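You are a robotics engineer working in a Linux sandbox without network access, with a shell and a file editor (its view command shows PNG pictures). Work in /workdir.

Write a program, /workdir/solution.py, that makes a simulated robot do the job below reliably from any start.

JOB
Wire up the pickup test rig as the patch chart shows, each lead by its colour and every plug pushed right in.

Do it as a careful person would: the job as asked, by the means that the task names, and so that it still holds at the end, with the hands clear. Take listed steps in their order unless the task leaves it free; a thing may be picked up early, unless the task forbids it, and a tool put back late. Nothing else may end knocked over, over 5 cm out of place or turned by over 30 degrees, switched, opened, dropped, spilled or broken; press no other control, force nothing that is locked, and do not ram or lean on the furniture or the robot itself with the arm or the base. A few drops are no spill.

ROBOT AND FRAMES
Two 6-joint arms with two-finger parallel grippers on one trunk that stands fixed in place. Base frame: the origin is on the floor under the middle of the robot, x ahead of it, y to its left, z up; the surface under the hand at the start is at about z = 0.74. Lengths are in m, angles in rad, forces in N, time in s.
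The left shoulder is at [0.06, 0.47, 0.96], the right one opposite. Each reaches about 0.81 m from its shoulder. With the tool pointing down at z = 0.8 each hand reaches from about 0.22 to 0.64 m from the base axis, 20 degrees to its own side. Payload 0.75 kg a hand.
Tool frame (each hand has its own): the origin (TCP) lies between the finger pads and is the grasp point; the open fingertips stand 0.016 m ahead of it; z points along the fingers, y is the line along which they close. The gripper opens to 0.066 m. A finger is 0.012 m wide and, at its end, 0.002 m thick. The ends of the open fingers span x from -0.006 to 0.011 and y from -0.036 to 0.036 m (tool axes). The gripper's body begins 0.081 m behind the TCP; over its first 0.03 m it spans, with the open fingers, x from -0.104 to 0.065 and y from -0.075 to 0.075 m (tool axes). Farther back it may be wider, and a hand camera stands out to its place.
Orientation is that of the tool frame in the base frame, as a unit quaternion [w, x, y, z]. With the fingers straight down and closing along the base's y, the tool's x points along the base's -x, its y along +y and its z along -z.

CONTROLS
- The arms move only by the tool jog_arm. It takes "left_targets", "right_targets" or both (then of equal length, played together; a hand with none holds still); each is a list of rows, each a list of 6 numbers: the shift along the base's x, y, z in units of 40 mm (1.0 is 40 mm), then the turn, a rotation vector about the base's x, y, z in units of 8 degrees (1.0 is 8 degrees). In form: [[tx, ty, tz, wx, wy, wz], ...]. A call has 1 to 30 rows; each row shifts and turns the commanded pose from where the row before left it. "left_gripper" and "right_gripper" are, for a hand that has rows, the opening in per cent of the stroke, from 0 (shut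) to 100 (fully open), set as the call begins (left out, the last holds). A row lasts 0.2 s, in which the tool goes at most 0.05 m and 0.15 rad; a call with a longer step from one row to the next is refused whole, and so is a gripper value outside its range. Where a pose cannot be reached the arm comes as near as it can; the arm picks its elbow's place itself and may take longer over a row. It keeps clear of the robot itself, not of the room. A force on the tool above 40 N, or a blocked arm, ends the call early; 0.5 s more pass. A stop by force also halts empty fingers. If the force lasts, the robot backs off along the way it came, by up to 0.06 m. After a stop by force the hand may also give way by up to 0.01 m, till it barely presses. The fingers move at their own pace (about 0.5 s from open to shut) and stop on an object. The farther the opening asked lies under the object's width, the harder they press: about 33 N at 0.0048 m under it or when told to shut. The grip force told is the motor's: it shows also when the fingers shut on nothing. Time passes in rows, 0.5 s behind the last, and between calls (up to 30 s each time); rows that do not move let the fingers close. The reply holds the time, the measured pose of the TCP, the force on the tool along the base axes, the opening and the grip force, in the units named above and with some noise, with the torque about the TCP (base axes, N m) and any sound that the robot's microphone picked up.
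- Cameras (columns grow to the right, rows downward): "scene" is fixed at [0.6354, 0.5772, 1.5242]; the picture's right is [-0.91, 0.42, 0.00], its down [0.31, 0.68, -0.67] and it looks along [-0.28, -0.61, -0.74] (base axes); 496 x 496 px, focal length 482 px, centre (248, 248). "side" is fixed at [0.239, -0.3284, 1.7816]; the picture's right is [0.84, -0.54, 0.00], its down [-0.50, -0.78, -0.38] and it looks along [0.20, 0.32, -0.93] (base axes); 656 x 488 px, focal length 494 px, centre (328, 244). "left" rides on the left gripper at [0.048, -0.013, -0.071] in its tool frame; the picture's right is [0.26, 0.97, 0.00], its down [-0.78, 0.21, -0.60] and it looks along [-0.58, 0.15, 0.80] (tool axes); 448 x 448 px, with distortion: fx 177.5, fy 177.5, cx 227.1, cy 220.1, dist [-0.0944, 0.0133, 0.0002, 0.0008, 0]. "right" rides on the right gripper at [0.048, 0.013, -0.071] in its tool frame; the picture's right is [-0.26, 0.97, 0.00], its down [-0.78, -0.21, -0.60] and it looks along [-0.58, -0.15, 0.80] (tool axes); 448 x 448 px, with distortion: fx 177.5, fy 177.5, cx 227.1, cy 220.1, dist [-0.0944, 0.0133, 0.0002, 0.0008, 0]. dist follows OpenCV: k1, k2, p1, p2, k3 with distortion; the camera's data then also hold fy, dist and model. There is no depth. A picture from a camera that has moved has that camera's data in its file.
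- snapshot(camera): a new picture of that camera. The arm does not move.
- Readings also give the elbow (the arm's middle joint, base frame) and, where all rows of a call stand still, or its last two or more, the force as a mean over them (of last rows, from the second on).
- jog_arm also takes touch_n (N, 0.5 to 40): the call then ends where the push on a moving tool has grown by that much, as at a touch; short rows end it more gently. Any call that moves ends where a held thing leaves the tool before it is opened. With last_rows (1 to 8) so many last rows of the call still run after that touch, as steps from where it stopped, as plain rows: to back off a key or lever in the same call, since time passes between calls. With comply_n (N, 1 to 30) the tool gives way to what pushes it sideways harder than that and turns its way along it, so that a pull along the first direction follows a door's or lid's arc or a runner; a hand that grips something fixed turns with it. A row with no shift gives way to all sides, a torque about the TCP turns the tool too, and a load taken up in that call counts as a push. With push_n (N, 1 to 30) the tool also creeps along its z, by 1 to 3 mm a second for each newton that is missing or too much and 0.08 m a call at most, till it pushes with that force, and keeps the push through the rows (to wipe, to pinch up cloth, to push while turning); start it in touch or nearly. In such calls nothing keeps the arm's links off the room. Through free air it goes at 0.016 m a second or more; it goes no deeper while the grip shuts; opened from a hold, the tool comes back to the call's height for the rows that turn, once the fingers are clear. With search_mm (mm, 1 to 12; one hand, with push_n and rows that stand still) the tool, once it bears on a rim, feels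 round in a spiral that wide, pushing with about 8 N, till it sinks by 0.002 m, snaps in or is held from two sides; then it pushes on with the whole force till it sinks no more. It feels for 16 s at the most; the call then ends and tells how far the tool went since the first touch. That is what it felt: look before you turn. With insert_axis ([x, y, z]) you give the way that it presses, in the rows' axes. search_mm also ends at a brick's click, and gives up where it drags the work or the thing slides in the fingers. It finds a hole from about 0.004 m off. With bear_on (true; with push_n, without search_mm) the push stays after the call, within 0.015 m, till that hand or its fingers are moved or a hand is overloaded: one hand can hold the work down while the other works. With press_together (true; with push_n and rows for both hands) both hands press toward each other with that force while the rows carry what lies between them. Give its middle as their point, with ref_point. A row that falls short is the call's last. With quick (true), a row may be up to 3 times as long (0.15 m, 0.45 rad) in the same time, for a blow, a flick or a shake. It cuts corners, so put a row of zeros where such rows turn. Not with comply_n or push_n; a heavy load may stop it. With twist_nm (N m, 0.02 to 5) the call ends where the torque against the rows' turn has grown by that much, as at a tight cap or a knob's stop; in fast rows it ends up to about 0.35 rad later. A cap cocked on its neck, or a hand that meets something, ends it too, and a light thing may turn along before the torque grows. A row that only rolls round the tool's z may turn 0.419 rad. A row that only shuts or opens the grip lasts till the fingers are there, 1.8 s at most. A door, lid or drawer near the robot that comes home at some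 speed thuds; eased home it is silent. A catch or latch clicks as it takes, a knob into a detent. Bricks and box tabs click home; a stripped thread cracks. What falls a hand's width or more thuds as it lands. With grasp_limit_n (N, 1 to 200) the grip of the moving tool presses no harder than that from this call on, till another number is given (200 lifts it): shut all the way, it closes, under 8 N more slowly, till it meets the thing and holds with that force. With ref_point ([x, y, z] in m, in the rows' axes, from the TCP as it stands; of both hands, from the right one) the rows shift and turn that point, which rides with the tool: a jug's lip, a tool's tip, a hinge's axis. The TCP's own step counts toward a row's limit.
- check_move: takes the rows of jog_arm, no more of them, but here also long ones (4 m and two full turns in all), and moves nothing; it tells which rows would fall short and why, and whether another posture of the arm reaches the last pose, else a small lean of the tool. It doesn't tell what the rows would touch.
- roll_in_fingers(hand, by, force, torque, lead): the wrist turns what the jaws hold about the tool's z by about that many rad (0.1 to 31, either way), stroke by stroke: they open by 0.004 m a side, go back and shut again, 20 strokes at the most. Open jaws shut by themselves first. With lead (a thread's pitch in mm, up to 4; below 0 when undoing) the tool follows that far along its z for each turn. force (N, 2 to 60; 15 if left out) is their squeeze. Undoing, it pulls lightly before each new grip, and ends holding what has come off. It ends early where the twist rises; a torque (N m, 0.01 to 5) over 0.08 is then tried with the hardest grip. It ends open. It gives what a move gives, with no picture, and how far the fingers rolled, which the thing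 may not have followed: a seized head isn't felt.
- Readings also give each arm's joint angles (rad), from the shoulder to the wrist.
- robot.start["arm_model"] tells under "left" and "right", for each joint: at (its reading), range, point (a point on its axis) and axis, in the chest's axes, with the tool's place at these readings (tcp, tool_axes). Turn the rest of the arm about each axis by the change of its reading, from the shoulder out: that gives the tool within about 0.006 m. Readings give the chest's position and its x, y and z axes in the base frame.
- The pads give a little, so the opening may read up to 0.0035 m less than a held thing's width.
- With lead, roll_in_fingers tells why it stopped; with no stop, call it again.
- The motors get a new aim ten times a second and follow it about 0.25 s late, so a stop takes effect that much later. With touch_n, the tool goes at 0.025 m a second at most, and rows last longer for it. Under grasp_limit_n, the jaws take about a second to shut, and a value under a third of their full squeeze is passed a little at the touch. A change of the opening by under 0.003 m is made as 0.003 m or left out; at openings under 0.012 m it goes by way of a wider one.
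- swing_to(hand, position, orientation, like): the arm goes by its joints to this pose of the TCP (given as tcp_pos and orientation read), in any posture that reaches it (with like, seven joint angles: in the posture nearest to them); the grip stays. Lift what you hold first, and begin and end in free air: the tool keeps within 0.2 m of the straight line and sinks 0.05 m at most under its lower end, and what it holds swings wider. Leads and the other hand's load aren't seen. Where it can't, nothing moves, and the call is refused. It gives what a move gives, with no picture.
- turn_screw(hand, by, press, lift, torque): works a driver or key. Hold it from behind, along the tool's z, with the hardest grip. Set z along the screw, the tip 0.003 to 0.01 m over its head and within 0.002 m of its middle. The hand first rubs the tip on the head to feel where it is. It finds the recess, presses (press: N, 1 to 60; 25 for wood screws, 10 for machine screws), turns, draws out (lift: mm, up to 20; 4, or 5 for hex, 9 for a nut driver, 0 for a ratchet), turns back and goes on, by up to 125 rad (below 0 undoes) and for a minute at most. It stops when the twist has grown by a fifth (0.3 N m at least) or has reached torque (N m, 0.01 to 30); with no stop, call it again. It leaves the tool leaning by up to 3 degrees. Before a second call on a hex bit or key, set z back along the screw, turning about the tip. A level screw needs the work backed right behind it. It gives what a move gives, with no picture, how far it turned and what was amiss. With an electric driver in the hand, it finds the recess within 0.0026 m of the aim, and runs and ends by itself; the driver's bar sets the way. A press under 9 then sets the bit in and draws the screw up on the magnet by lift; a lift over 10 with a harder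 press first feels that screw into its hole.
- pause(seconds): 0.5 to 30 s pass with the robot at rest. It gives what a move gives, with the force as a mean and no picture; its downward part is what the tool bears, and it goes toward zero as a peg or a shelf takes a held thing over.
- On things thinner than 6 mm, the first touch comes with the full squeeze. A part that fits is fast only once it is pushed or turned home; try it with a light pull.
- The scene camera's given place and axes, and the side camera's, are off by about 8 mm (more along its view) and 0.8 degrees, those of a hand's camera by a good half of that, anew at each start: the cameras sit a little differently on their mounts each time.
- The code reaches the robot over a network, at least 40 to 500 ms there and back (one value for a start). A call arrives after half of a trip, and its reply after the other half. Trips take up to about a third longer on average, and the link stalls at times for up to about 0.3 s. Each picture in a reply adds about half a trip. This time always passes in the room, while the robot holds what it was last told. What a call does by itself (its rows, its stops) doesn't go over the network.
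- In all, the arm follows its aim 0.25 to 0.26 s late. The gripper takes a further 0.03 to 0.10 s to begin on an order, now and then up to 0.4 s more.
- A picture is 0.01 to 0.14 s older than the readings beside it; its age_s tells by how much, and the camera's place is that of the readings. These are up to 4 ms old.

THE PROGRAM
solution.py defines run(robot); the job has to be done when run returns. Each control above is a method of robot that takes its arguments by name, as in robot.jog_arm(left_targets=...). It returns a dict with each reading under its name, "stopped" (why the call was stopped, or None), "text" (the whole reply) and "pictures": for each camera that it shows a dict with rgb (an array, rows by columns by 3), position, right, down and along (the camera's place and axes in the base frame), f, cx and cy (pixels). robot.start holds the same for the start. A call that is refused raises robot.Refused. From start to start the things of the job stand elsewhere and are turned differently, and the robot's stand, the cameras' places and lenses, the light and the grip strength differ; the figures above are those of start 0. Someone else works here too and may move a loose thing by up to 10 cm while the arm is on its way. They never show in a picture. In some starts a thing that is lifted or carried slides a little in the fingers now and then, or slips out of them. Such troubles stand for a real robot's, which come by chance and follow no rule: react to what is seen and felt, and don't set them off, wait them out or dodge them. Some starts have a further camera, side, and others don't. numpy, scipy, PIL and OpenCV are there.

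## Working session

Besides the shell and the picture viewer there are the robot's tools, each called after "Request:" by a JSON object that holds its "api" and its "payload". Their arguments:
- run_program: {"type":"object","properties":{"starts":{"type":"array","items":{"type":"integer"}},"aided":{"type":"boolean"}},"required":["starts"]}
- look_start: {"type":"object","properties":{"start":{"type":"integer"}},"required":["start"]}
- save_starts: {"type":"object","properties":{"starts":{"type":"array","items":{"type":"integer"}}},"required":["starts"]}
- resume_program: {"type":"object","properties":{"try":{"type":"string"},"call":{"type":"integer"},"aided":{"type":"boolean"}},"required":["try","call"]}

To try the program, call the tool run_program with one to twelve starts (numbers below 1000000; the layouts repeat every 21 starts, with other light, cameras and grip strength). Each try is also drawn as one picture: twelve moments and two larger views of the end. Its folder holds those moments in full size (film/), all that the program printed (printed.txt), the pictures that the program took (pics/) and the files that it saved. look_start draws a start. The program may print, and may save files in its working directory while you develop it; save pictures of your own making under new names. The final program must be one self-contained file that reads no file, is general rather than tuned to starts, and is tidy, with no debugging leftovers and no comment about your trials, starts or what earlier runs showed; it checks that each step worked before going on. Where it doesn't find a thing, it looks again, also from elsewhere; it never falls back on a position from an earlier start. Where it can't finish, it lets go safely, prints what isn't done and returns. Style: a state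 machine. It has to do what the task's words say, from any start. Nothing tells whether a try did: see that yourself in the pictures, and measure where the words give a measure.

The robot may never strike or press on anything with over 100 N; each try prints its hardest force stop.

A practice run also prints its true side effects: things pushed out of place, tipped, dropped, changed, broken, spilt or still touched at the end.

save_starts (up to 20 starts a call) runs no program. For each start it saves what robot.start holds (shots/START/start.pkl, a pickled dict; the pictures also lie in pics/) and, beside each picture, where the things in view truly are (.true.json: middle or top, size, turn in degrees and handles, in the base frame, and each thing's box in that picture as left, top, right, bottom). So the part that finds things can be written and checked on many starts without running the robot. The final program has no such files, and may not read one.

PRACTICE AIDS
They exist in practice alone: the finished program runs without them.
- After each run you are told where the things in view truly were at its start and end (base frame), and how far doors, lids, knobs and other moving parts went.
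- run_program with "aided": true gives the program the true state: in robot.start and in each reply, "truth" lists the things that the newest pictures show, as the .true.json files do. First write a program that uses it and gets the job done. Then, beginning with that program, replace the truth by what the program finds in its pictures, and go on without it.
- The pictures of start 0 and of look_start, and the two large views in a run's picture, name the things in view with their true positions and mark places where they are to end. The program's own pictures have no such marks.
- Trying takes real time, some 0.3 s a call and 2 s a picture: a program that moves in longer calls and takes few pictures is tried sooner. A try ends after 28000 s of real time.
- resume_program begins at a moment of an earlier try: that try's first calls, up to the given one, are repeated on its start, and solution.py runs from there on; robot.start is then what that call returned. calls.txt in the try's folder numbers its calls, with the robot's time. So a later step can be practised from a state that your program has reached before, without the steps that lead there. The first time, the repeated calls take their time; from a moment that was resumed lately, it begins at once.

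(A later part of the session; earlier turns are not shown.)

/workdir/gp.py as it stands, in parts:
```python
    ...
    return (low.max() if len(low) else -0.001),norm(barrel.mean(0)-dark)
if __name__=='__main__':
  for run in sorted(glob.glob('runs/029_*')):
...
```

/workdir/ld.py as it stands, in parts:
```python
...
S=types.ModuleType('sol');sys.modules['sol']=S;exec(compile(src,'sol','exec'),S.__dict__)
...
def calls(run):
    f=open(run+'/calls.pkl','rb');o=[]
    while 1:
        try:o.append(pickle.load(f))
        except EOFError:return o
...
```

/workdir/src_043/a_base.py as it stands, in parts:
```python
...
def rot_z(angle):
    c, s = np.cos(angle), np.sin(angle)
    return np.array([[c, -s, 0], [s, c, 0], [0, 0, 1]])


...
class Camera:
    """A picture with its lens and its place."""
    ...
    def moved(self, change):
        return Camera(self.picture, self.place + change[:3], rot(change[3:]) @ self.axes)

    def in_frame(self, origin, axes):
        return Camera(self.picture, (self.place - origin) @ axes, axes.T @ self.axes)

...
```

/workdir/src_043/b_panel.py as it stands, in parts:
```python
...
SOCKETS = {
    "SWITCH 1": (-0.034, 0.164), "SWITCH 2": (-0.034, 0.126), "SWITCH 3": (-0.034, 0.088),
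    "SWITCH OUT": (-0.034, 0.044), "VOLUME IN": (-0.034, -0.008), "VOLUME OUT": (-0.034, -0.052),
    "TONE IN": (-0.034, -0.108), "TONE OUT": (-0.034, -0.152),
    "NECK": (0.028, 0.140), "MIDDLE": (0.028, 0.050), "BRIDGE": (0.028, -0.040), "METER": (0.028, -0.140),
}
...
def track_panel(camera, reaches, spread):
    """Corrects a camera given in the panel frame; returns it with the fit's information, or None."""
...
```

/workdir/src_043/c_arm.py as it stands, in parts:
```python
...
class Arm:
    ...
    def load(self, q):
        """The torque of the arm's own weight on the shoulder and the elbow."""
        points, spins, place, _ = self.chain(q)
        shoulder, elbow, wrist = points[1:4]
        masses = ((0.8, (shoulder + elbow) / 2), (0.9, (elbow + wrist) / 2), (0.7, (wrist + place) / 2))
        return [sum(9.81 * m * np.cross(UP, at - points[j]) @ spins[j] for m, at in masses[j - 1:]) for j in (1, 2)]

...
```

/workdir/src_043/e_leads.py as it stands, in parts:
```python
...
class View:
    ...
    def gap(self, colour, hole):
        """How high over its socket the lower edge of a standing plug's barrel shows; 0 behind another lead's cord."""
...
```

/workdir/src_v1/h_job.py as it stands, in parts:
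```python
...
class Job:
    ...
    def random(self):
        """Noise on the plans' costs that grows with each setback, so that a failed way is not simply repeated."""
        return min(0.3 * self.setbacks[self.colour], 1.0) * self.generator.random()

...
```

```bash
cd /workdir; cat > sheet.py <<'E'
import glob,cv2,numpy as np,sys
run,a,b,out=sys.argv[1],int(sys.argv[2]),int(sys.argv[3]),sys.argv[4]
cols=int(sys.argv[5]) if len(sys.argv)>5 else 7
snaps=[(int(l.split()[0]),float(l.split()[1])) for l in open(f'runs/{run}/calls.txt') if 'snapshot' in l]
fs=sorted((int(f.split('/')[-1].split('_')[0]),f) for f in glob.glob(f'runs/{run}/pics/*.png'))[4:]
ims=[]
for (n,t),(k,f) in zip(snaps,fs):
    if a<=t<=b:
        im=cv2.imread(f)[60:340,85:365].copy();cv2.putText(im,f'{k} c{n} {t:.0f}',(3,14),0,0.5,(0,255,255),1);ims.append(im)
while len(ims)%cols: ims.append(ims[0]*0)
cv2.imwrite(out,np.vstack([np.hstack(ims[i:i+cols]) for i in range(0,len(ims),cols)]))
E
python3 sheet.py 043_start75 400 650 /tmp/a.png; python3 sheet.py 043_start73 1240 1902 /tmp/b.png 9
```

```text
(no output)
```

View /tmp/a.png

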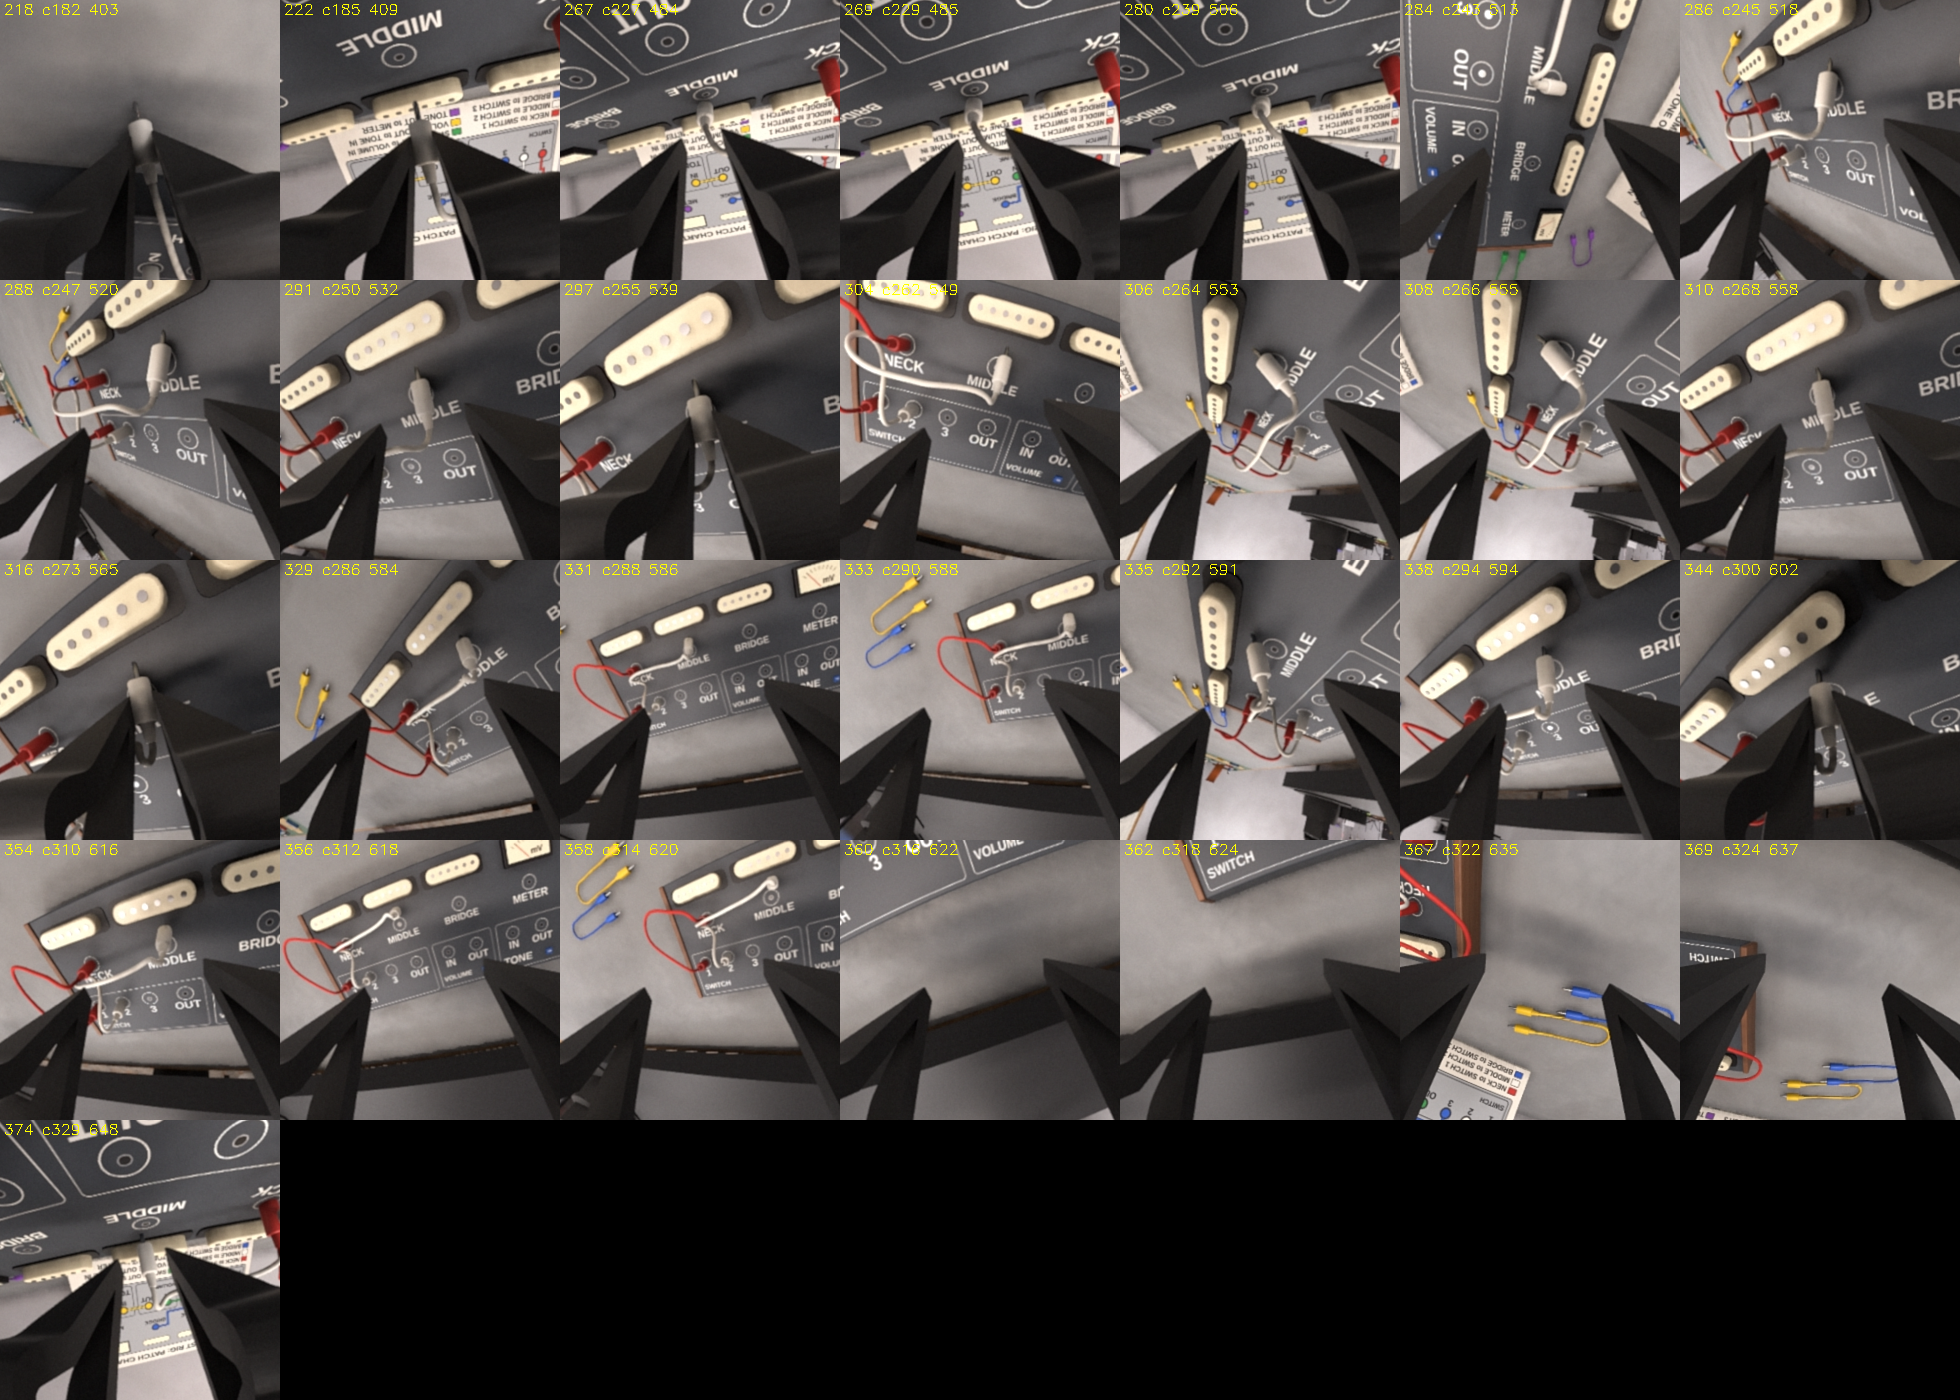

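View /tmp/b.png

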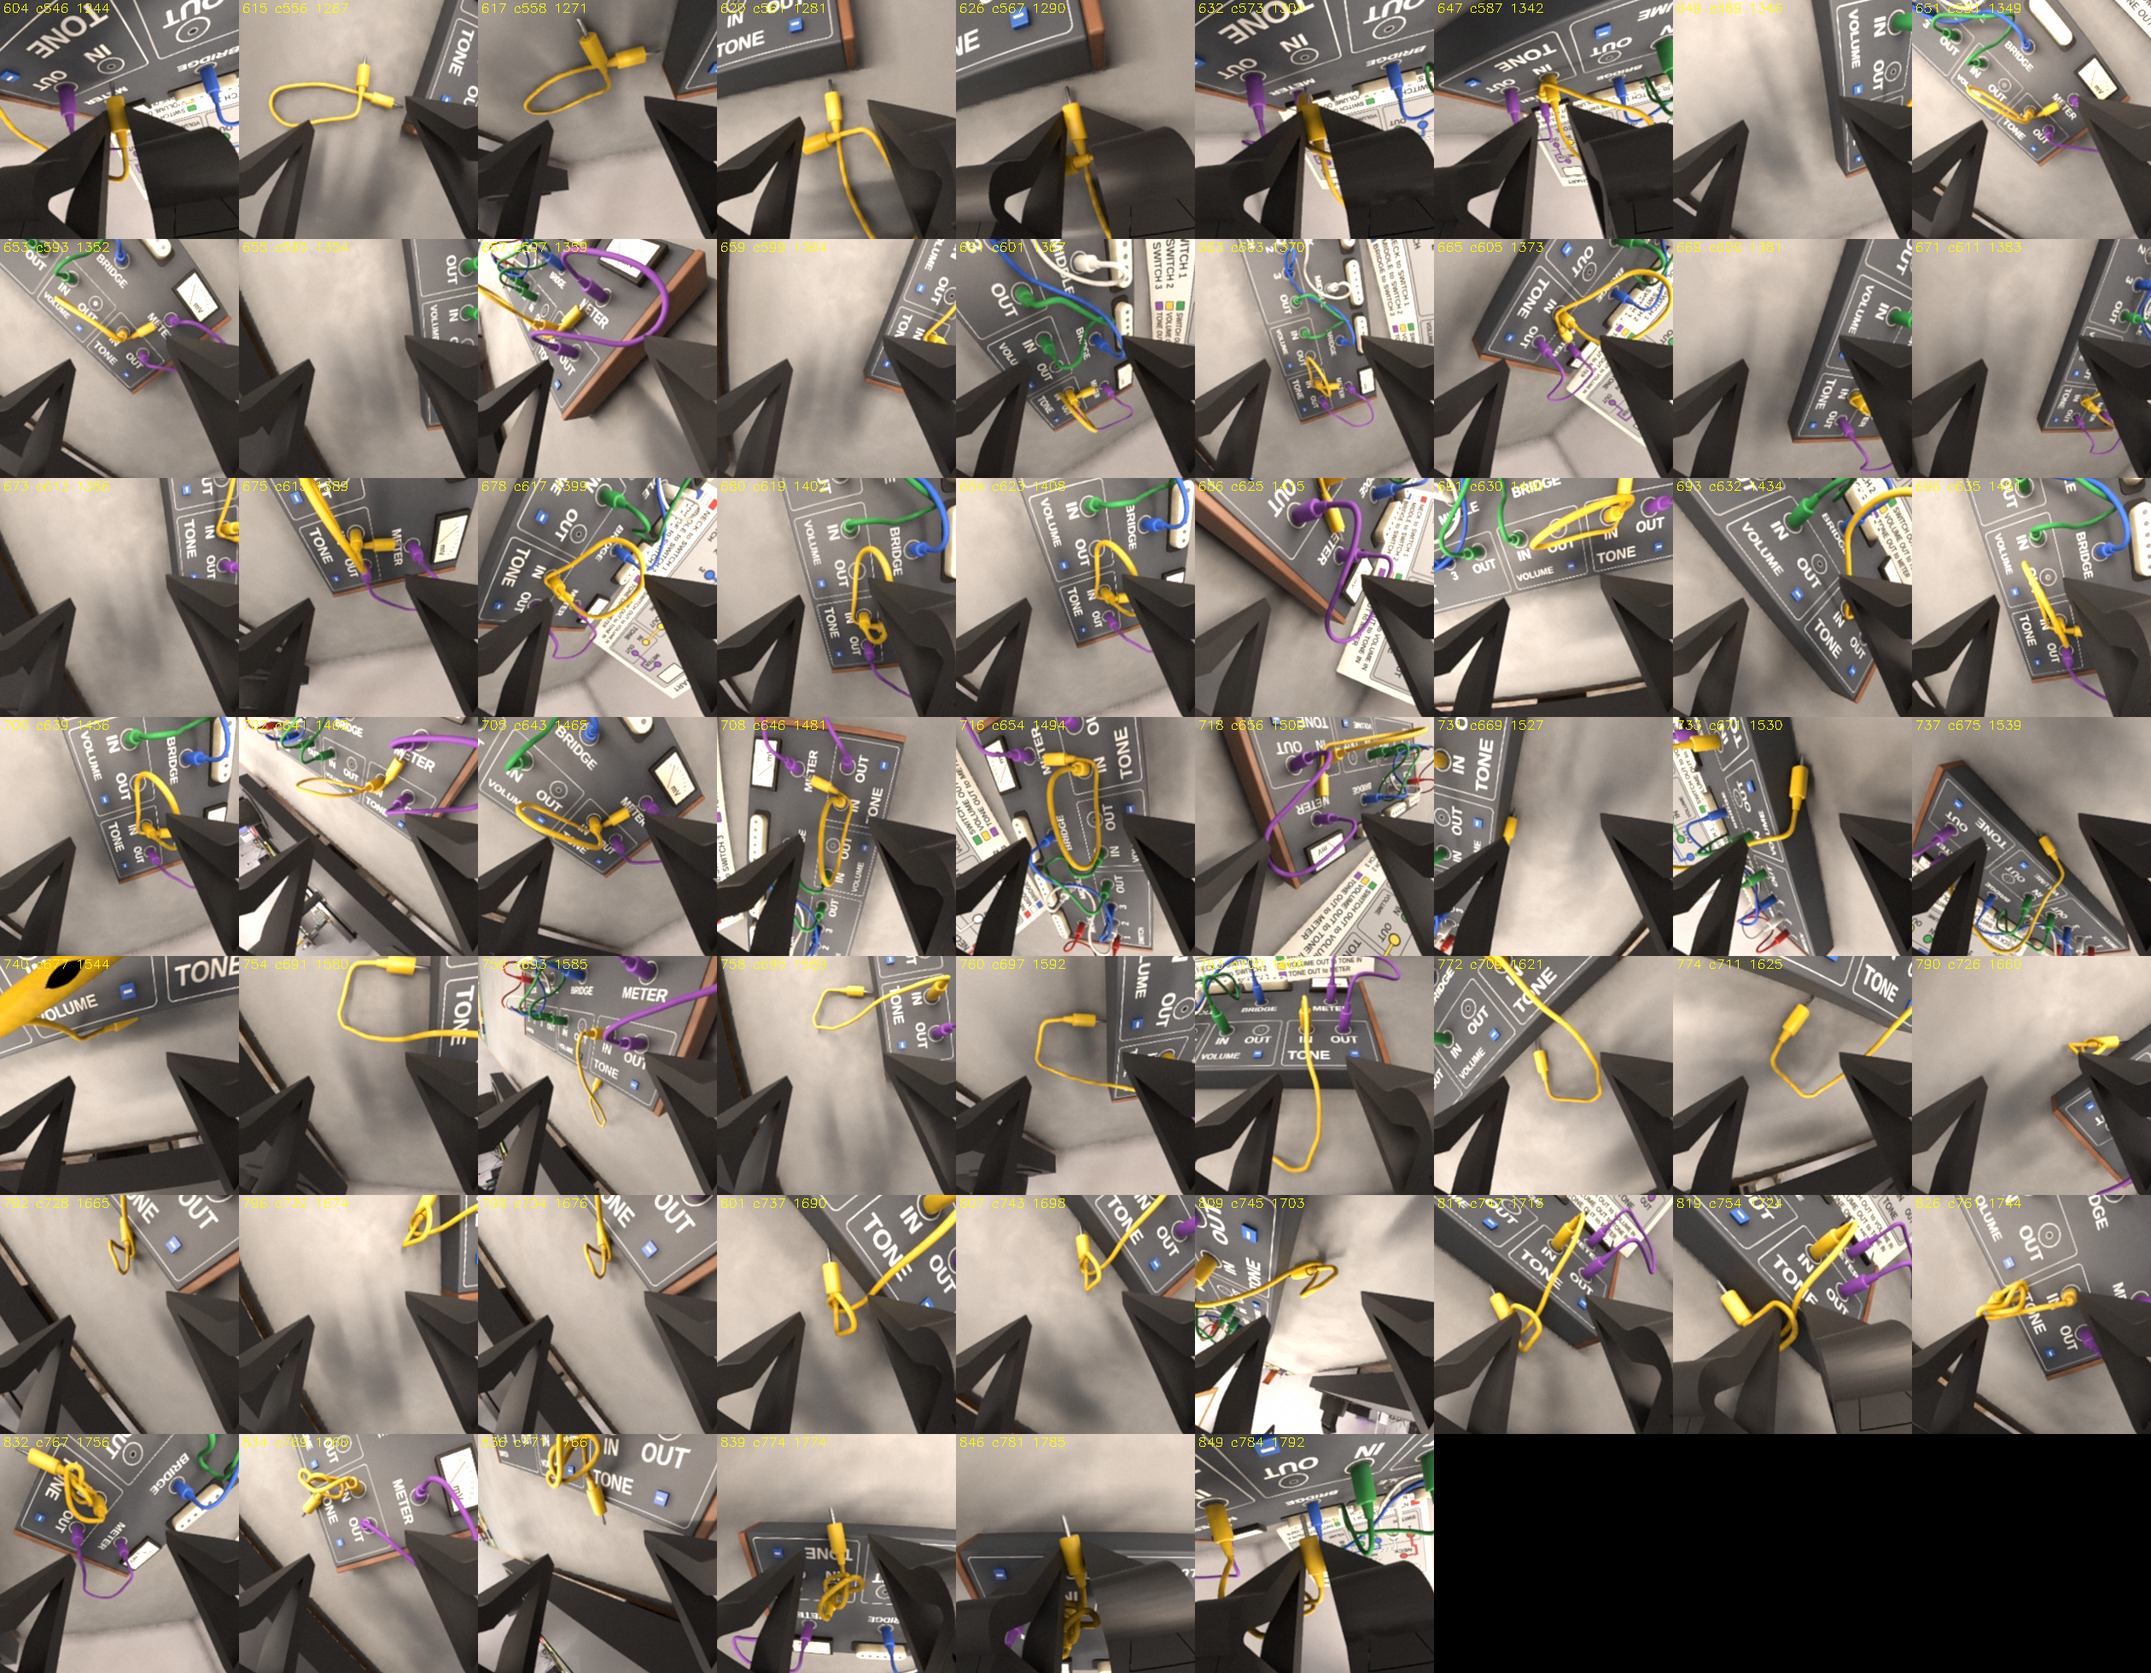

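```bash
cd /workdir; python3 sheet.py 043_start72 1180 1508 /tmp/a.png 7; sed -n '/^class Insertion/,$p' src/g_plans.py
```

```text
class Insertion:
    """A held plug's way into the socket at hole, with the fingers toward yaw.

    The plug can topple in the fingers, and then binds in the socket. So the hand is kept over centre as it pushes.
    """

    def __init__(self, arm, held, yaw, hole):
        self.arm, self.yaw, self.hole, self.frame = arm, yaw, hole, rot_z(yaw)
        self.targets = [hole + self.frame[:, :2] @ offset for offset in PECKS]
        self.floors, self.snaps, self.toppled = [0.0], arm.link.snaps, 0.0
        self.hold(held)
        self.approach = Approach(arm, self.axes, self.tip, 0.016 * UP)
        self.settle()

    def hold(self, held):
        self.held, self.axes = held, upright(held, self.yaw)
        self.tip, self.grip = (held.at(along) + self.arm.pin_error for along in (PIN_TIP, GRIP_ALONG))

    def settle(self):
        """Starts a push from where the hand stands."""
        self.centre, self.force, self.trim, self.lean = self.arm.locate(self.grip), np.zeros(3), np.zeros(3), 0.06

    @property
    def depth(self):
        return self.hole[2] - self.arm.locate(self.tip)[2] - np.median(self.floors)

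    @property
    def snapped(self):
        return self.arm.link.snaps > self.snaps

    @property
    def inside(self):
        return self.snapped or self.depth > 0.005

    def press(self, force, twists=0, sway=0):
        """Bears down on the pin, twisting it to and fro so many times, and swaying forth and back with a force."""
        arm, here, forward = self.arm, self.arm.locate(self.grip), self.frame[:, 0]
        behind = np.clip((self.centre - here) @ forward / 0.044, -0.05, 0.05)
        self.lean = np.clip(self.lean + behind, -0.1, 0.15)
        goal, path = np.r_[self.centre[:2], here[2] - 0.0015], [arm.aim]
        shares = np.linspace(0, 1, 8 * twists + 1) if twists else np.zeros(2)
        for share in shares:
            axes = rot(self.trim + TWIST * np.sin(2 * np.pi * twists * share) * UP) @ self.axes
            path.append(arm.inverse(goal - axes @ self.grip, axes, path[-1]))
            if path[-1] is None:
                raise Setback("the push was out of reach")
        before, self.force = self.force, force * ((self.lean + behind) * forward - UP)
        ramp = np.minimum(np.arange(1, len(shares) + 1) / min(len(shares), 3), 1)[:, None]
        forces = before + ramp * (self.force - before) + sway * np.sin(2 * np.pi * shares)[:, None] * forward
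        arm.press(path[1:], forces, arm.locate(self.tip))
        self.trim = np.clip(self.trim + 0.5 * rotvec(self.axes @ arm.pose[1].T) * (1, 1, 0), -0.03, 0.03)
        say('push', force, twists, round(self.force @ forward, 1), sway, 'at', np.round((arm.locate(self.grip) - self.hole) @ self.frame * 1000 - (0, 0, 27.5), 1), 'rot', np.round(np.degrees(rotvec(arm.pose[1] @ self.axes.T)) @ self.frame, 1), np.round(arm.reading('force') @ self.frame), self.snapped, DIAG(arm))

    def ease(self):
        """Takes the load off where the hand stands."""
        self.arm.lag = np.zeros(6)
        self.arm.press([self.arm.joints] * 3, np.outer((0.6, 0.3, 0), self.force), self.arm.locate(self.tip))

    def topple(self, drift):
        """Allows for the plug's turn in the fingers where the hand has drifted forward with the pin standing still."""
        angle = np.sign(drift) * max(abs(drift) - 0.0005, 0) / (PIN_TIP - GRIP_ALONG)
        self.toppled += angle
        if abs(self.toppled) > rad(12):
            raise Setback("the plug has turned in the fingers")
        direction = unit(self.held.direction - angle * self.frame[:, 0] @ self.axes)
        self.hold(Plug(self.held.at(GRIP_ALONG) - GRIP_ALONG * direction, direction, across=self.held.axes[:, 1]))
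        self.approach.axes, self.approach.point = self.axes, self.tip

    def peck(self):
        """Sets the pin down at the next spot; tells whether it went into the socket there."""
        if not self.targets:
            raise Setback("the pin did not find the socket")
        arm, frame, floor = self.arm, self.frame, np.median(self.floors)
        target = self.targets.pop(0)
        goal = target - (floor + 0.003) * UP
        miss = self.approach.line_up(goal, 0.36, lambda miss: (abs(miss @ frame) < (0.001, 0.0008, 0.0015)).all())
        self.approach.glide(goal, (0.27, 0.18, 0.09, 0))
        say('peck', np.round((target - self.hole) @ frame * 1000, 1), self.approach.passes, 'miss', np.round(miss @ frame * 1000, 1), 'at', np.round((arm.locate(self.tip) - self.hole) @ frame * 1000, 1), 'toppled', round(np.degrees(self.toppled), 1))
        self.targets = [other for other in self.targets if norm((other - target + miss)[:2]) > 0.0007]
        landing = arm.locate(self.tip)
        self.settle()
        self.press(4)
        for force, twists, sway, least in PROBES:
            if least < self.depth < 0.0055:
                self.press(force, twists, sway)
            else:
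                break
        drift = (arm.locate(self.tip) - landing) @ frame[:, 0]
        if self.inside:
            self.centre = (self.centre + arm.locate(self.grip)) / 2
            error = (self.centre - self.hole) * (1, 1, 0)
            say('PINERR', arm.name, np.round(error @ frame * 1000, 1), 'drift', round(drift * 1000, 1), 'learnt', np.round(arm.pin_error @ self.axes.T @ frame * 1000, 1), 'pecks', len(self.floors))
            arm.pin_error = arm.pin_error - 0.25 * np.clip(error @ self.axes, -0.0015, 0.0015)
            return True
        self.floors.append(self.depth + floor)
        self.topple(drift)
        return False

    def push(self):
        """Twists the plug in under a growing push, till it snaps home or the fingers slide."""
        for force, twists, sway in PUSHES:
            if self.snapped or not 0.004 < self.depth < 0.0165:
                break
            self.press(force, twists, sway)
        self.ease()

    def pull(self):
        """Twists the plug straight up out of the socket."""
        arm, path = self.arm, [self.arm.joints]
        for share in np.linspace(0, 1, 25):
            axes = rot_z(TWIST * np.sin(6 * np.pi * share)) @ self.axes
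            path.append(arm.inverse(self.centre + 0.03 * share * UP - axes @ self.grip, axes, path[-1]))
            if path[-1] is None:
                raise Setback("the pull was out of reach")
        arm.follow(path[1:], still=1)
        say('pulled', np.round((arm.locate(self.grip) - self.hole) @ self.frame * 1000, 1), arm.reading('force'), arm.reading('gripper_width'))
```

View /tmp/a.png

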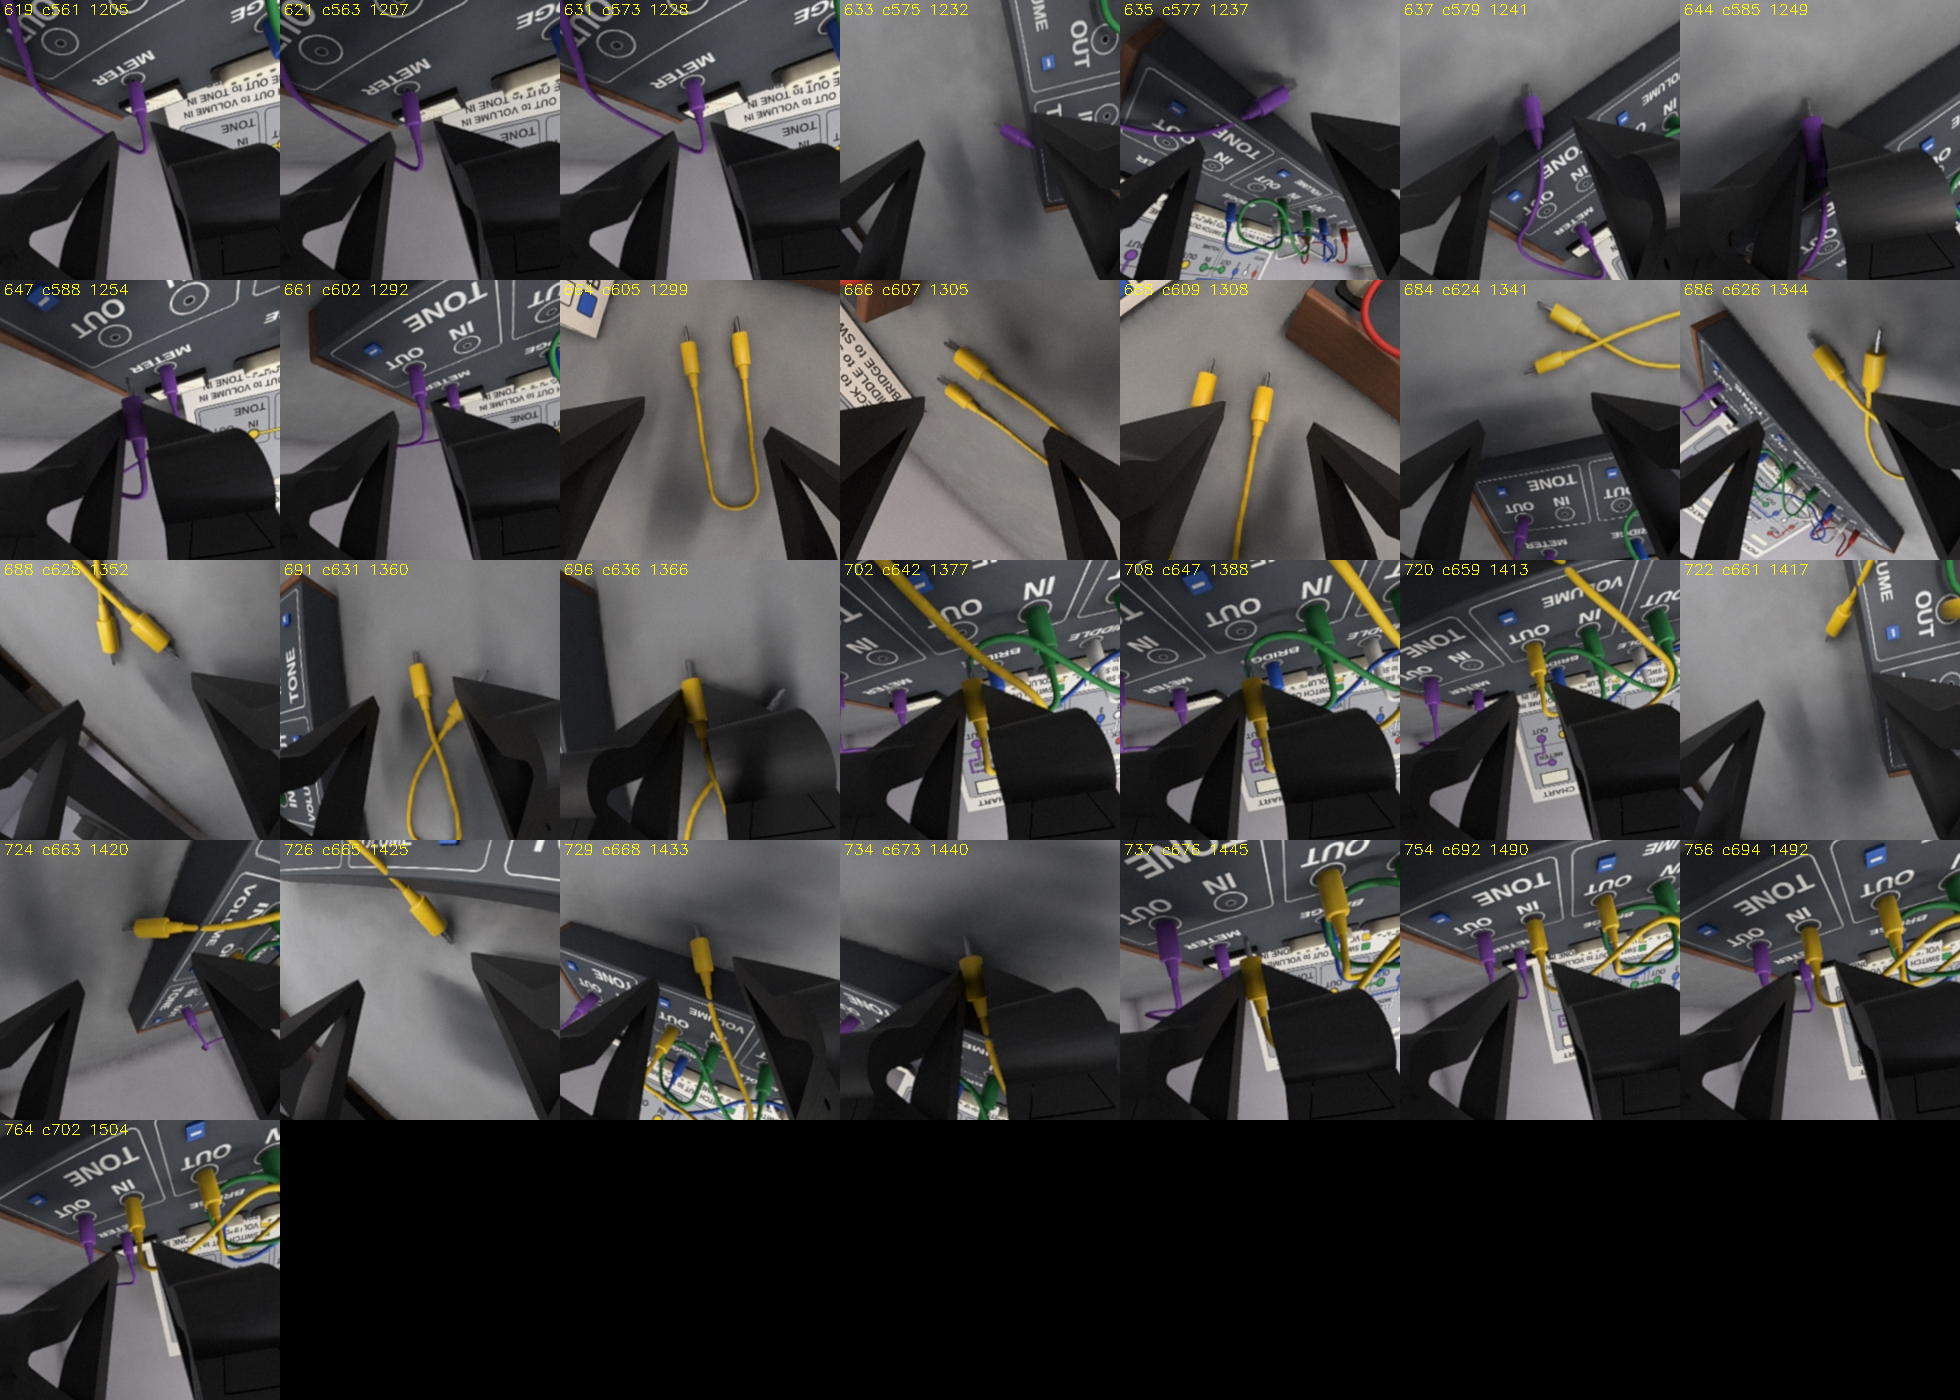

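```bash
cd /workdir; cat ld.py; sed -n '/^class Camera/,$p' src/a_base.py; grep -n "^def \|^class \|    def " src/b_panel.py; sed -n '/^def track_panel/,$p' src/b_panel.py; sed -n '/^class Link/,/^class Arm/p' src/c_arm.py; grep -n "PUSHES =\|PROBES =\|PECKS =" -A3 src/g_plans.py; awk '$1>=676 && $1<=703' runs/043_start72/calls.txt | cut -c1-100 | tr '\n' ';'
```

```text
import sys,types,pickle,glob,numpy as np,cv2
src=''.join(open(f).read() for f in sorted(glob.glob('/workdir/src/[a-z]_*.py')))
S=types.ModuleType('sol');sys.modules['sol']=S;exec(compile(src,'sol','exec'),S.__dict__)
globals().update({k:v for k,v in S.__dict__.items() if not k.startswith('__')})
np.set_printoptions(precision=4,suppress=True,linewidth=200)
def view(f):
    d=pickle.load(open(f,'rb'));c=Camera(d['picture'],d['place'],d['axes']);c.extra=d;return c
def calls(run):
    f=open(run+'/calls.pkl','rb');o=[]
    while 1:
        try:o.append(pickle.load(f))
        except EOFError:return o
def V(f,room=None):
    c=view(f);c.fingers=c.extra['fingers'];return View(c,room or c.extra['room'])
def VN(run,n): return V(glob.glob(f'/workdir/runs/{run}/views/{n:04d}*.pkl')[0])
class Camera:
    """A picture with its lens and its place."""

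    lenses = {}

    def __init__(self, picture, place=None, axes=None):
        self.picture, self.rgb = picture, picture["rgb"]
        self.place = np.array(picture["position"], float) if place is None else place
        if axes is None:
            u, _, v = np.linalg.svd(np.array([picture["right"], picture["down"], picture["along"]], float).T)
            axes = u @ v
        self.axes = axes
        self.focal = np.array([picture["f"], picture.get("fy", picture["f"])])
        self.centre = np.array([picture["cx"], picture["cy"]]) - 0.5
        self.dist = np.array(picture.get("dist", np.zeros(5)), float)
        self.size = np.array(self.rgb.shape[1::-1])

    def moved(self, change):
        return Camera(self.picture, self.place + change[:3], rot(change[3:]) @ self.axes)

    def in_frame(self, origin, axes):
        return Camera(self.picture, (self.place - origin) @ axes, axes.T @ self.axes)

    def distort(self, x, y):
        k1, k2, p1, p2, k3 = self.dist
        r = x * x + y * y
        gain = 1 + r * (k1 + r * (k2 + r * k3))
        return x * gain + 2 * p1 * x * y + p2 * (r + 2 * x * x), y * gain + p1 * (r + 2 * y * y) + 2 * p2 * x * y

    def project(self, points):
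        local = (np.asarray(points) - self.place) @ self.axes
        depth = np.maximum(local[..., 2], 1e-4)
        x, y = self.distort(np.clip(local[..., 0] / depth, -4, 4), np.clip(local[..., 1] / depth, -4, 4))
        return np.stack([x, y], -1) * self.focal + self.centre

    def undistort(self, pixels):
        goal = (np.asarray(pixels, float) - self.centre) / self.focal
        x, y = goal[..., 0], goal[..., 1]
        for _ in range(20):
            a, b = self.distort(x, y)
            x, y = x + goal[..., 0] - a, y + goal[..., 1] - b
        return np.stack([x, y, np.ones_like(x)], -1)

    def all_rays(self):
        lens = (*self.focal, *self.centre, *self.dist, *self.size)
        if lens not in self.lenses:
            self.lenses[lens] = unit(self.undistort(np.stack(np.meshgrid(*map(np.arange, self.size)), -1)))
        return self.lenses[lens] @ self.axes.T

    def on_level_rays(self, rays, z):
        return self.place + rays * ((z - self.place[2]) / np.minimum(rays[..., 2], -1e-3))[..., None]

    def on_level(self, pixels, z):
        return self.on_level_rays(unit(self.undistort(pixels)) @ self.axes.T, z)

    def sees(self, points, border=3):
        pixels = self.project(points)
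        ahead = (np.asarray(points) - self.place) @ self.axes[:, 2] > 0.015
        return ahead & ((pixels > border) & (pixels < self.size - border - 1)).all(-1)

    def sample(self, points, image=None):
        pixels = self.project(points).astype(np.float32)
        return cv2.remap(self.rgb if image is None else image, pixels[..., 0], pixels[..., 1], cv2.INTER_LINEAR)


def robust_fit(residuals, start, prior, spread, scales):
    """Gauss-Newton with outlier weights; returns the parameters, their residuals and information."""
    x, stiffness = np.array(start, float), np.diag(1 / np.asarray(spread, float) ** 2)
    for scale in scales:
        r = residuals(x)
        jacobian = np.stack([(residuals(x + e) - r) / 1e-5 for e in np.eye(len(x)) * 1e-5], -1)
        weights = 1 / (scale * (1 + (r / scale) ** 2)) ** 2
        information = jacobian.T @ (jacobian * weights[:, None]) + stiffness
        x -= np.linalg.solve(information, jacobian.T @ (weights * r) + stiffness @ (x - prior))
    return x, residuals(x), information


21:def draw_print(step):
26:    def pixel(x, y):
46:def print_lines():
62:def whiteness(rgb):
66:def thin_white(rgb, width):
71:def search_panel(camera, z):
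89:def match_labels(camera, reach):
109:def match_lines(camera, reach):
119:    def profile(offsets):
133:def track_panel(camera, reaches, spread):
def track_panel(camera, reaches, spread):
    """Corrects a camera given in the panel frame; returns it with the fit's information, or None."""
    change, zero, spread = np.zeros(6), np.zeros(6), np.repeat(spread, 3)
    for reach in reaches:
        points, pixels = match_labels(camera.moved(change), reach)
        if len(points) < 3:
            return None
        scales = np.maximum(reach * np.array([1.5, 1, 1, 0.5, 0.5, 0.25, 0.25, 0.15]), 1)
        change = robust_fit(lambda x: (camera.moved(x).project(points) - pixels).ravel(),
                            change, zero, spread, scales)[0]
    for reach in (4, 3, 2, 1.5):
        points, pixels, across = match_lines(camera.moved(change), reach)
        if len(points) < 45:
            return None
        change, errors, information = robust_fit(lambda x: ((camera.moved(x).project(points) - pixels) * across).sum(1),
                                                 change, zero, spread, [reach / 2, reach / 3, reach / 3])
    if (abs(errors) < 0.5).mean() < 0.85:
        return None
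    return camera.moved(change), information


class Link:
    """The robot, with its newest readings."""

    def __init__(self, robot):
        self.robot, self.reading = robot, dict(robot.start)
        self.snaps = 0

    def call(self, control, **arguments):
        reply = getattr(self.robot, control)(**arguments)
        self.reading.update({key: value for key, value in reply.items() if key != "pictures"})
        self.snaps += "snap" in str(reply.get("heard"))
        return reply


class Calibration:
    """Joint offsets, camera mounts and the rig's pose, fitted to the hands' views of the panel."""

    SPREAD = np.r_[0.03, 0.015, 0.015, 0.06, 0.04, 0.06, [0.005] * 3, [0.008] * 3]
    MODEL_NOISE = np.diag(np.repeat([0.0003, 0.0012], 3) ** 2)

    def __init__(self, arms, table):
        self.arms, self.views = arms, []
        self.rig = np.array([0.5, -0.07, table + RIG_HEIGHT, 0.0])
        self.panel_z = self.rig[2]

    def on_panel(self, camera, rig=None):
        rig = self.rig if rig is None else rig
        return camera.in_frame(rig[:3], rot_z(rig[3]))

    def to_base(self, point):
        return self.rig[:3] + rot_z(self.rig[3]) @ point

    def follow_rig(self, camera):
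        """Checks the rig's place in a picture that should show it well; tells whether it has moved."""
        expected = self.on_panel(camera)
        near = norm(LINE_POINTS - expected.place, axis=1) < 0.3
        if (expected.sees(LINE_POINTS, 20) & near).sum() < 120 or expected.place[2] < 0.09:
            return False
        found = track_panel(expected, (), (0.004, 0.01))
        for rig in () if found else search_panel(camera, self.rig[2])[:12:3]:
            found = found or track_panel(self.on_panel(camera, rig), (12, 5), (0.004, 0.02))
        if not found:
            return False
        seen, turn = found[0], camera.axes @ found[0].axes.T
        spot = np.r_[seen.place[:2].clip(-RIG_HALF, RIG_HALF), 0]
        yaw, there = np.arctan2(turn[1, 0], turn[0, 0]), camera.place + turn @ (spot - seen.place)
        if norm((there - self.to_base(spot))[:2]) < 0.004 and abs(yaw - self.rig[3]) < 0.02:
            return False
        self.rig = np.r_[(there - rot_z(yaw) @ spot)[:2], self.rig[2], yaw]
        return True

    def count(self, arm):
        return sum(view[0] is arm for view in self.views)

    def add(self, arm, camera):
        """Takes a picture into the fit; tells whether it showed the panel."""
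        known = self.count(arm)
        guesses = [self.rig] if known else search_panel(camera, self.rig[2])[:12:3]
        for rig in guesses:
            reaches = (28, 12, 5) if known < 3 else (12, 5)
            found = track_panel(self.on_panel(camera, rig), reaches, (0.01, 0.06))
            if found:
                if not self.views:
                    self.rig = rig
                seen, information = found
                weight = np.linalg.cholesky(np.linalg.inv(np.linalg.inv(information) + self.MODEL_NOISE)).T
                self.views.append((arm, camera.joints, seen.place, seen.axes, weight))
                self.fit()
                return True
        return False

    def fit(self):
        def residuals(x):
            turn, errors = rot_z(x[3]), [x[4:] / np.tile(self.SPREAD, len(self.arms)), [(x[2] - self.panel_z) / 0.004]]
            for arm, q, place, axes, weight in self.views:
                own = x[4:].reshape(-1, 12)[self.arms.index(arm)]
                at, turned = arm.camera_pose(q + own[:6], own[6:])
                errors.append(weight @ np.r_[(at - x[:3]) @ turn - place, rotvec(turn.T @ turned @ axes.T)])
            return np.concatenate(errors)

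        start = np.concatenate([self.rig] + [np.r_[arm.offsets, arm.mount_error] for arm in self.arms])
        result = least_squares(residuals, start, loss="soft_l1", f_scale=3, x_scale=0.01, ftol=1e-4)
        self.rig = result.x[:4]
        for arm, own in zip(self.arms, result.x[4:].reshape(-1, 12)):
            arm.offsets, arm.mount_error = own[:6], own[6:]
        return result


199:PECKS = np.array([(0, 0), (-1.7, 0), (1.7, 0), (-3.4, 0), (3.4, 0), (0.6, 1.5), (-0.6, -1.5), (5.1, 0), (-5.1, 0),
200-                  (-1.4, 1.5), (1.4, -1.5), (2.6, 1.5), (-2.6, -1.5)]) / 1000
201-TWIST = rad(2.5)
202:PROBES = ((5, 1, 0, 0.0009), (7, 1, 1, 0.0018), (8, 1, 1.5, 0.0025), (9, 1, 2, 0.003), (12, 2, 3, 0.0033))
203:PUSHES = ((9, 1, 0), (17, 1, 0), (19, 3, 2), (20, 3, 3), (22, 3, 4), (24, 3, 4))
204-
205-
206-class Insertion:
676 1444.8 s snapshot;677 1447.0 s jog_arm;678 1449.0 s jog_arm;679 1450.5 s jog_arm;680 1451.7 s jog_arm;681 1454.3 s jog_arm;682 1456.8 s jog_arm;683 1459.4 s jog_arm;684 1462.0 s jog_arm;685 1467.8 s jog_arm;686 1473.5 s jog_arm;687 1479.3 s jog_arm;688 1485.1 s jog_arm;689 1486.5 s jog_arm;690 1488.1 s jog_arm;691 1489.8 s jog_arm;692 1489.9 s snapshot;693 1491.8 s jog_arm;694 1491.8 s snapshot;695 1494.0 s jog_arm;696 1495.4 s jog_arm;697 1496.9 s jog_arm;698 1499.5 s jog_arm;699 1500.9 s jog_arm;700 1502.5 s jog_arm;701 1504.3 s jog_arm;702 1504.4 s snapshot;703 1508.0 s jog_arm;
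```

```bash
cd /workdir; python3 - <<'E'
import cv2,numpy as np
fs=[('72',754,(135,90)),('72',756,(131,100)),('72',764,(133,85)),('72',720,(135,90)),('72',661,(135,95)),('73',647,(145,95))]
ims=[]
for r,n,(x,y) in fs:
    im=cv2.imread(f'runs/043_start{r}/pics/{n}_right.png');x+=85;y+=60
    ims.append(cv2.resize(im[y-30:y+45,x-30:x+30],None,fx=5,fy=5,interpolation=cv2.INTER_CUBIC)[::-1,::-1])
cv2.imwrite('/tmp/a.png',np.hstack(ims))
E
```

```text
(no output)
```

View /tmp/a.png

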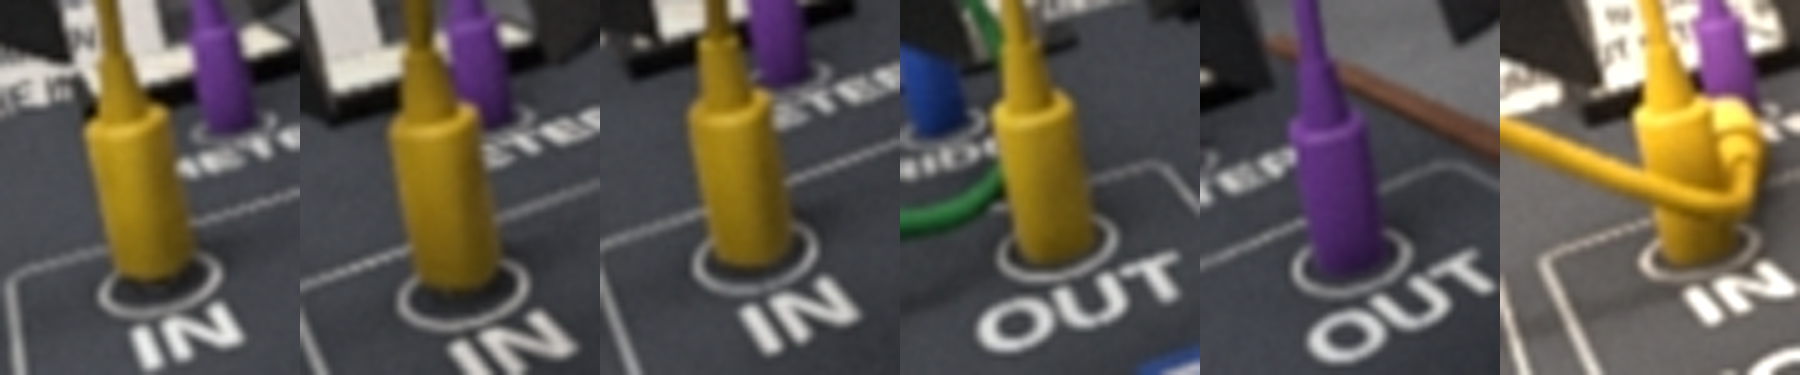

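```bash
cd /workdir; ls runs/039_start57; python3 - <<'E'
import glob,re,collections
D=collections.defaultdict(list)
for f in sorted(glob.glob('runs/03[79]_start*/*.txt')):
    if 'calls' in f: continue
    L=open(f).read().splitlines();last=None;col=None
    for i,l in enumerate(L):
        m=re.search(r'\bpush (\d+) (\d+) .* (True|False)',l)
        if m: last=(int(m[1]),m[3],l)
        m=re.search(r'\bSNAP (.*) attempt',l)
        if m:
            for k in L[i:i+8]:
                g=re.search(r'standing (\S+)',k)
                if g and m[1] not in('MIDDLE','SWITCH 2') and g[1]!='False': D[last[0]].append(float(g[1]));break
for k in sorted(D): print(k,len(D[k]),sorted(D[k])[::-1][:14])
E
cat > t58.py <<'E'
from ld import *
import json
from PIL import Image
S.say=lambda *a:None
def cam(run,n,h='right'):
    p=json.load(open(f'runs/{run}/pics/{n}_{h}.json'));p['rgb']=np.array(Image.open(f'runs/{run}/pics/{n}_{h}.png').convert('RGB'));return Camera(p)
def solve(c,a,b,na,nb):
    yaw=np.arctan2(*(np.array(b)-a)[::-1])-np.arctan2(*(np.array(SOCKETS[nb])-SOCKETS[na])[::-1])
    o=np.r_[a,0.78]-rot_z(yaw)@np.r_[SOCKETS[na],0]
    rng=np.random.default_rng(0)
    for k in range(60):
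        e=c.in_frame(o,rot_z(yaw)).moved(rng.standard_normal(6)*np.repeat([.005,.04],3)*(k>0))
        f=track_panel(e,(20,8,4),(0.01,0.06))
        if f: return f[0]
class Vw(View):
    def __init__(s,c): s.camera=c;s.rgb=cv2.GaussianBlur(c.rgb.astype(np.float32),(0,0),0.7)
    def colour_map(s,c): return np.zeros((448,448))
if __name__=='__main__':
  for n,s,col in ((754,'TONE IN','yellow'),(756,'TONE IN','yellow'),(764,'TONE IN','yellow'),(720,'VOLUME OUT','yellow'),(661,'TONE OUT','purple'),(631,'METER','purple')):
    c=solve(cam('043_start72',n),(0.495,0.092),(0.51,-0.18),'SWITCH 1','TONE IN')
    print(n,c and Vw(c).gap(col,np.r_[SOCKETS[s],0]))
E
timeout 100 python3 t58.py
```

```text
calls.pkl
calls.txt
ck
film
film.png
log.txt
pics
printed.txt
solution.py
views
4 1 [0.0]
9 12 [1.0, 0.5, 0.5, 0.5, 0.5, 0.5, 0.3, 0.3, 0.3, 0.0, 0.0, 0.0]
17 34 [5.8, 5.5, 2.0, 1.0, 0.0, 0.0, 0.0, 0.0, 0.0, 0.0, 0.0, 0.0, 0.0, 0.0]
19 104 [4.8, 1.0, 0.7, 0.3, 0.3, 0.0, 0.0, 0.0, 0.0, 0.0, 0.0, 0.0, 0.0, 0.0]
20 37 [0.0, 0.0, 0.0, 0.0, 0.0, 0.0, 0.0, 0.0, 0.0, 0.0, 0.0, 0.0, 0.0, 0.0]
22 26 [0.3, 0.3, 0.0, 0.0, 0.0, 0.0, 0.0, 0.0, 0.0, 0.0, 0.0, 0.0, 0.0, 0.0]
24 26 [0.7, 0.0, 0.0, 0.0, 0.0, 0.0, 0.0, 0.0, 0.0, 0.0, 0.0, 0.0, 0.0, 0.0]
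754 0.00275
756 0.0025000000000000005
764 0.0007499999999999998
720 0
661 0
631 0
```

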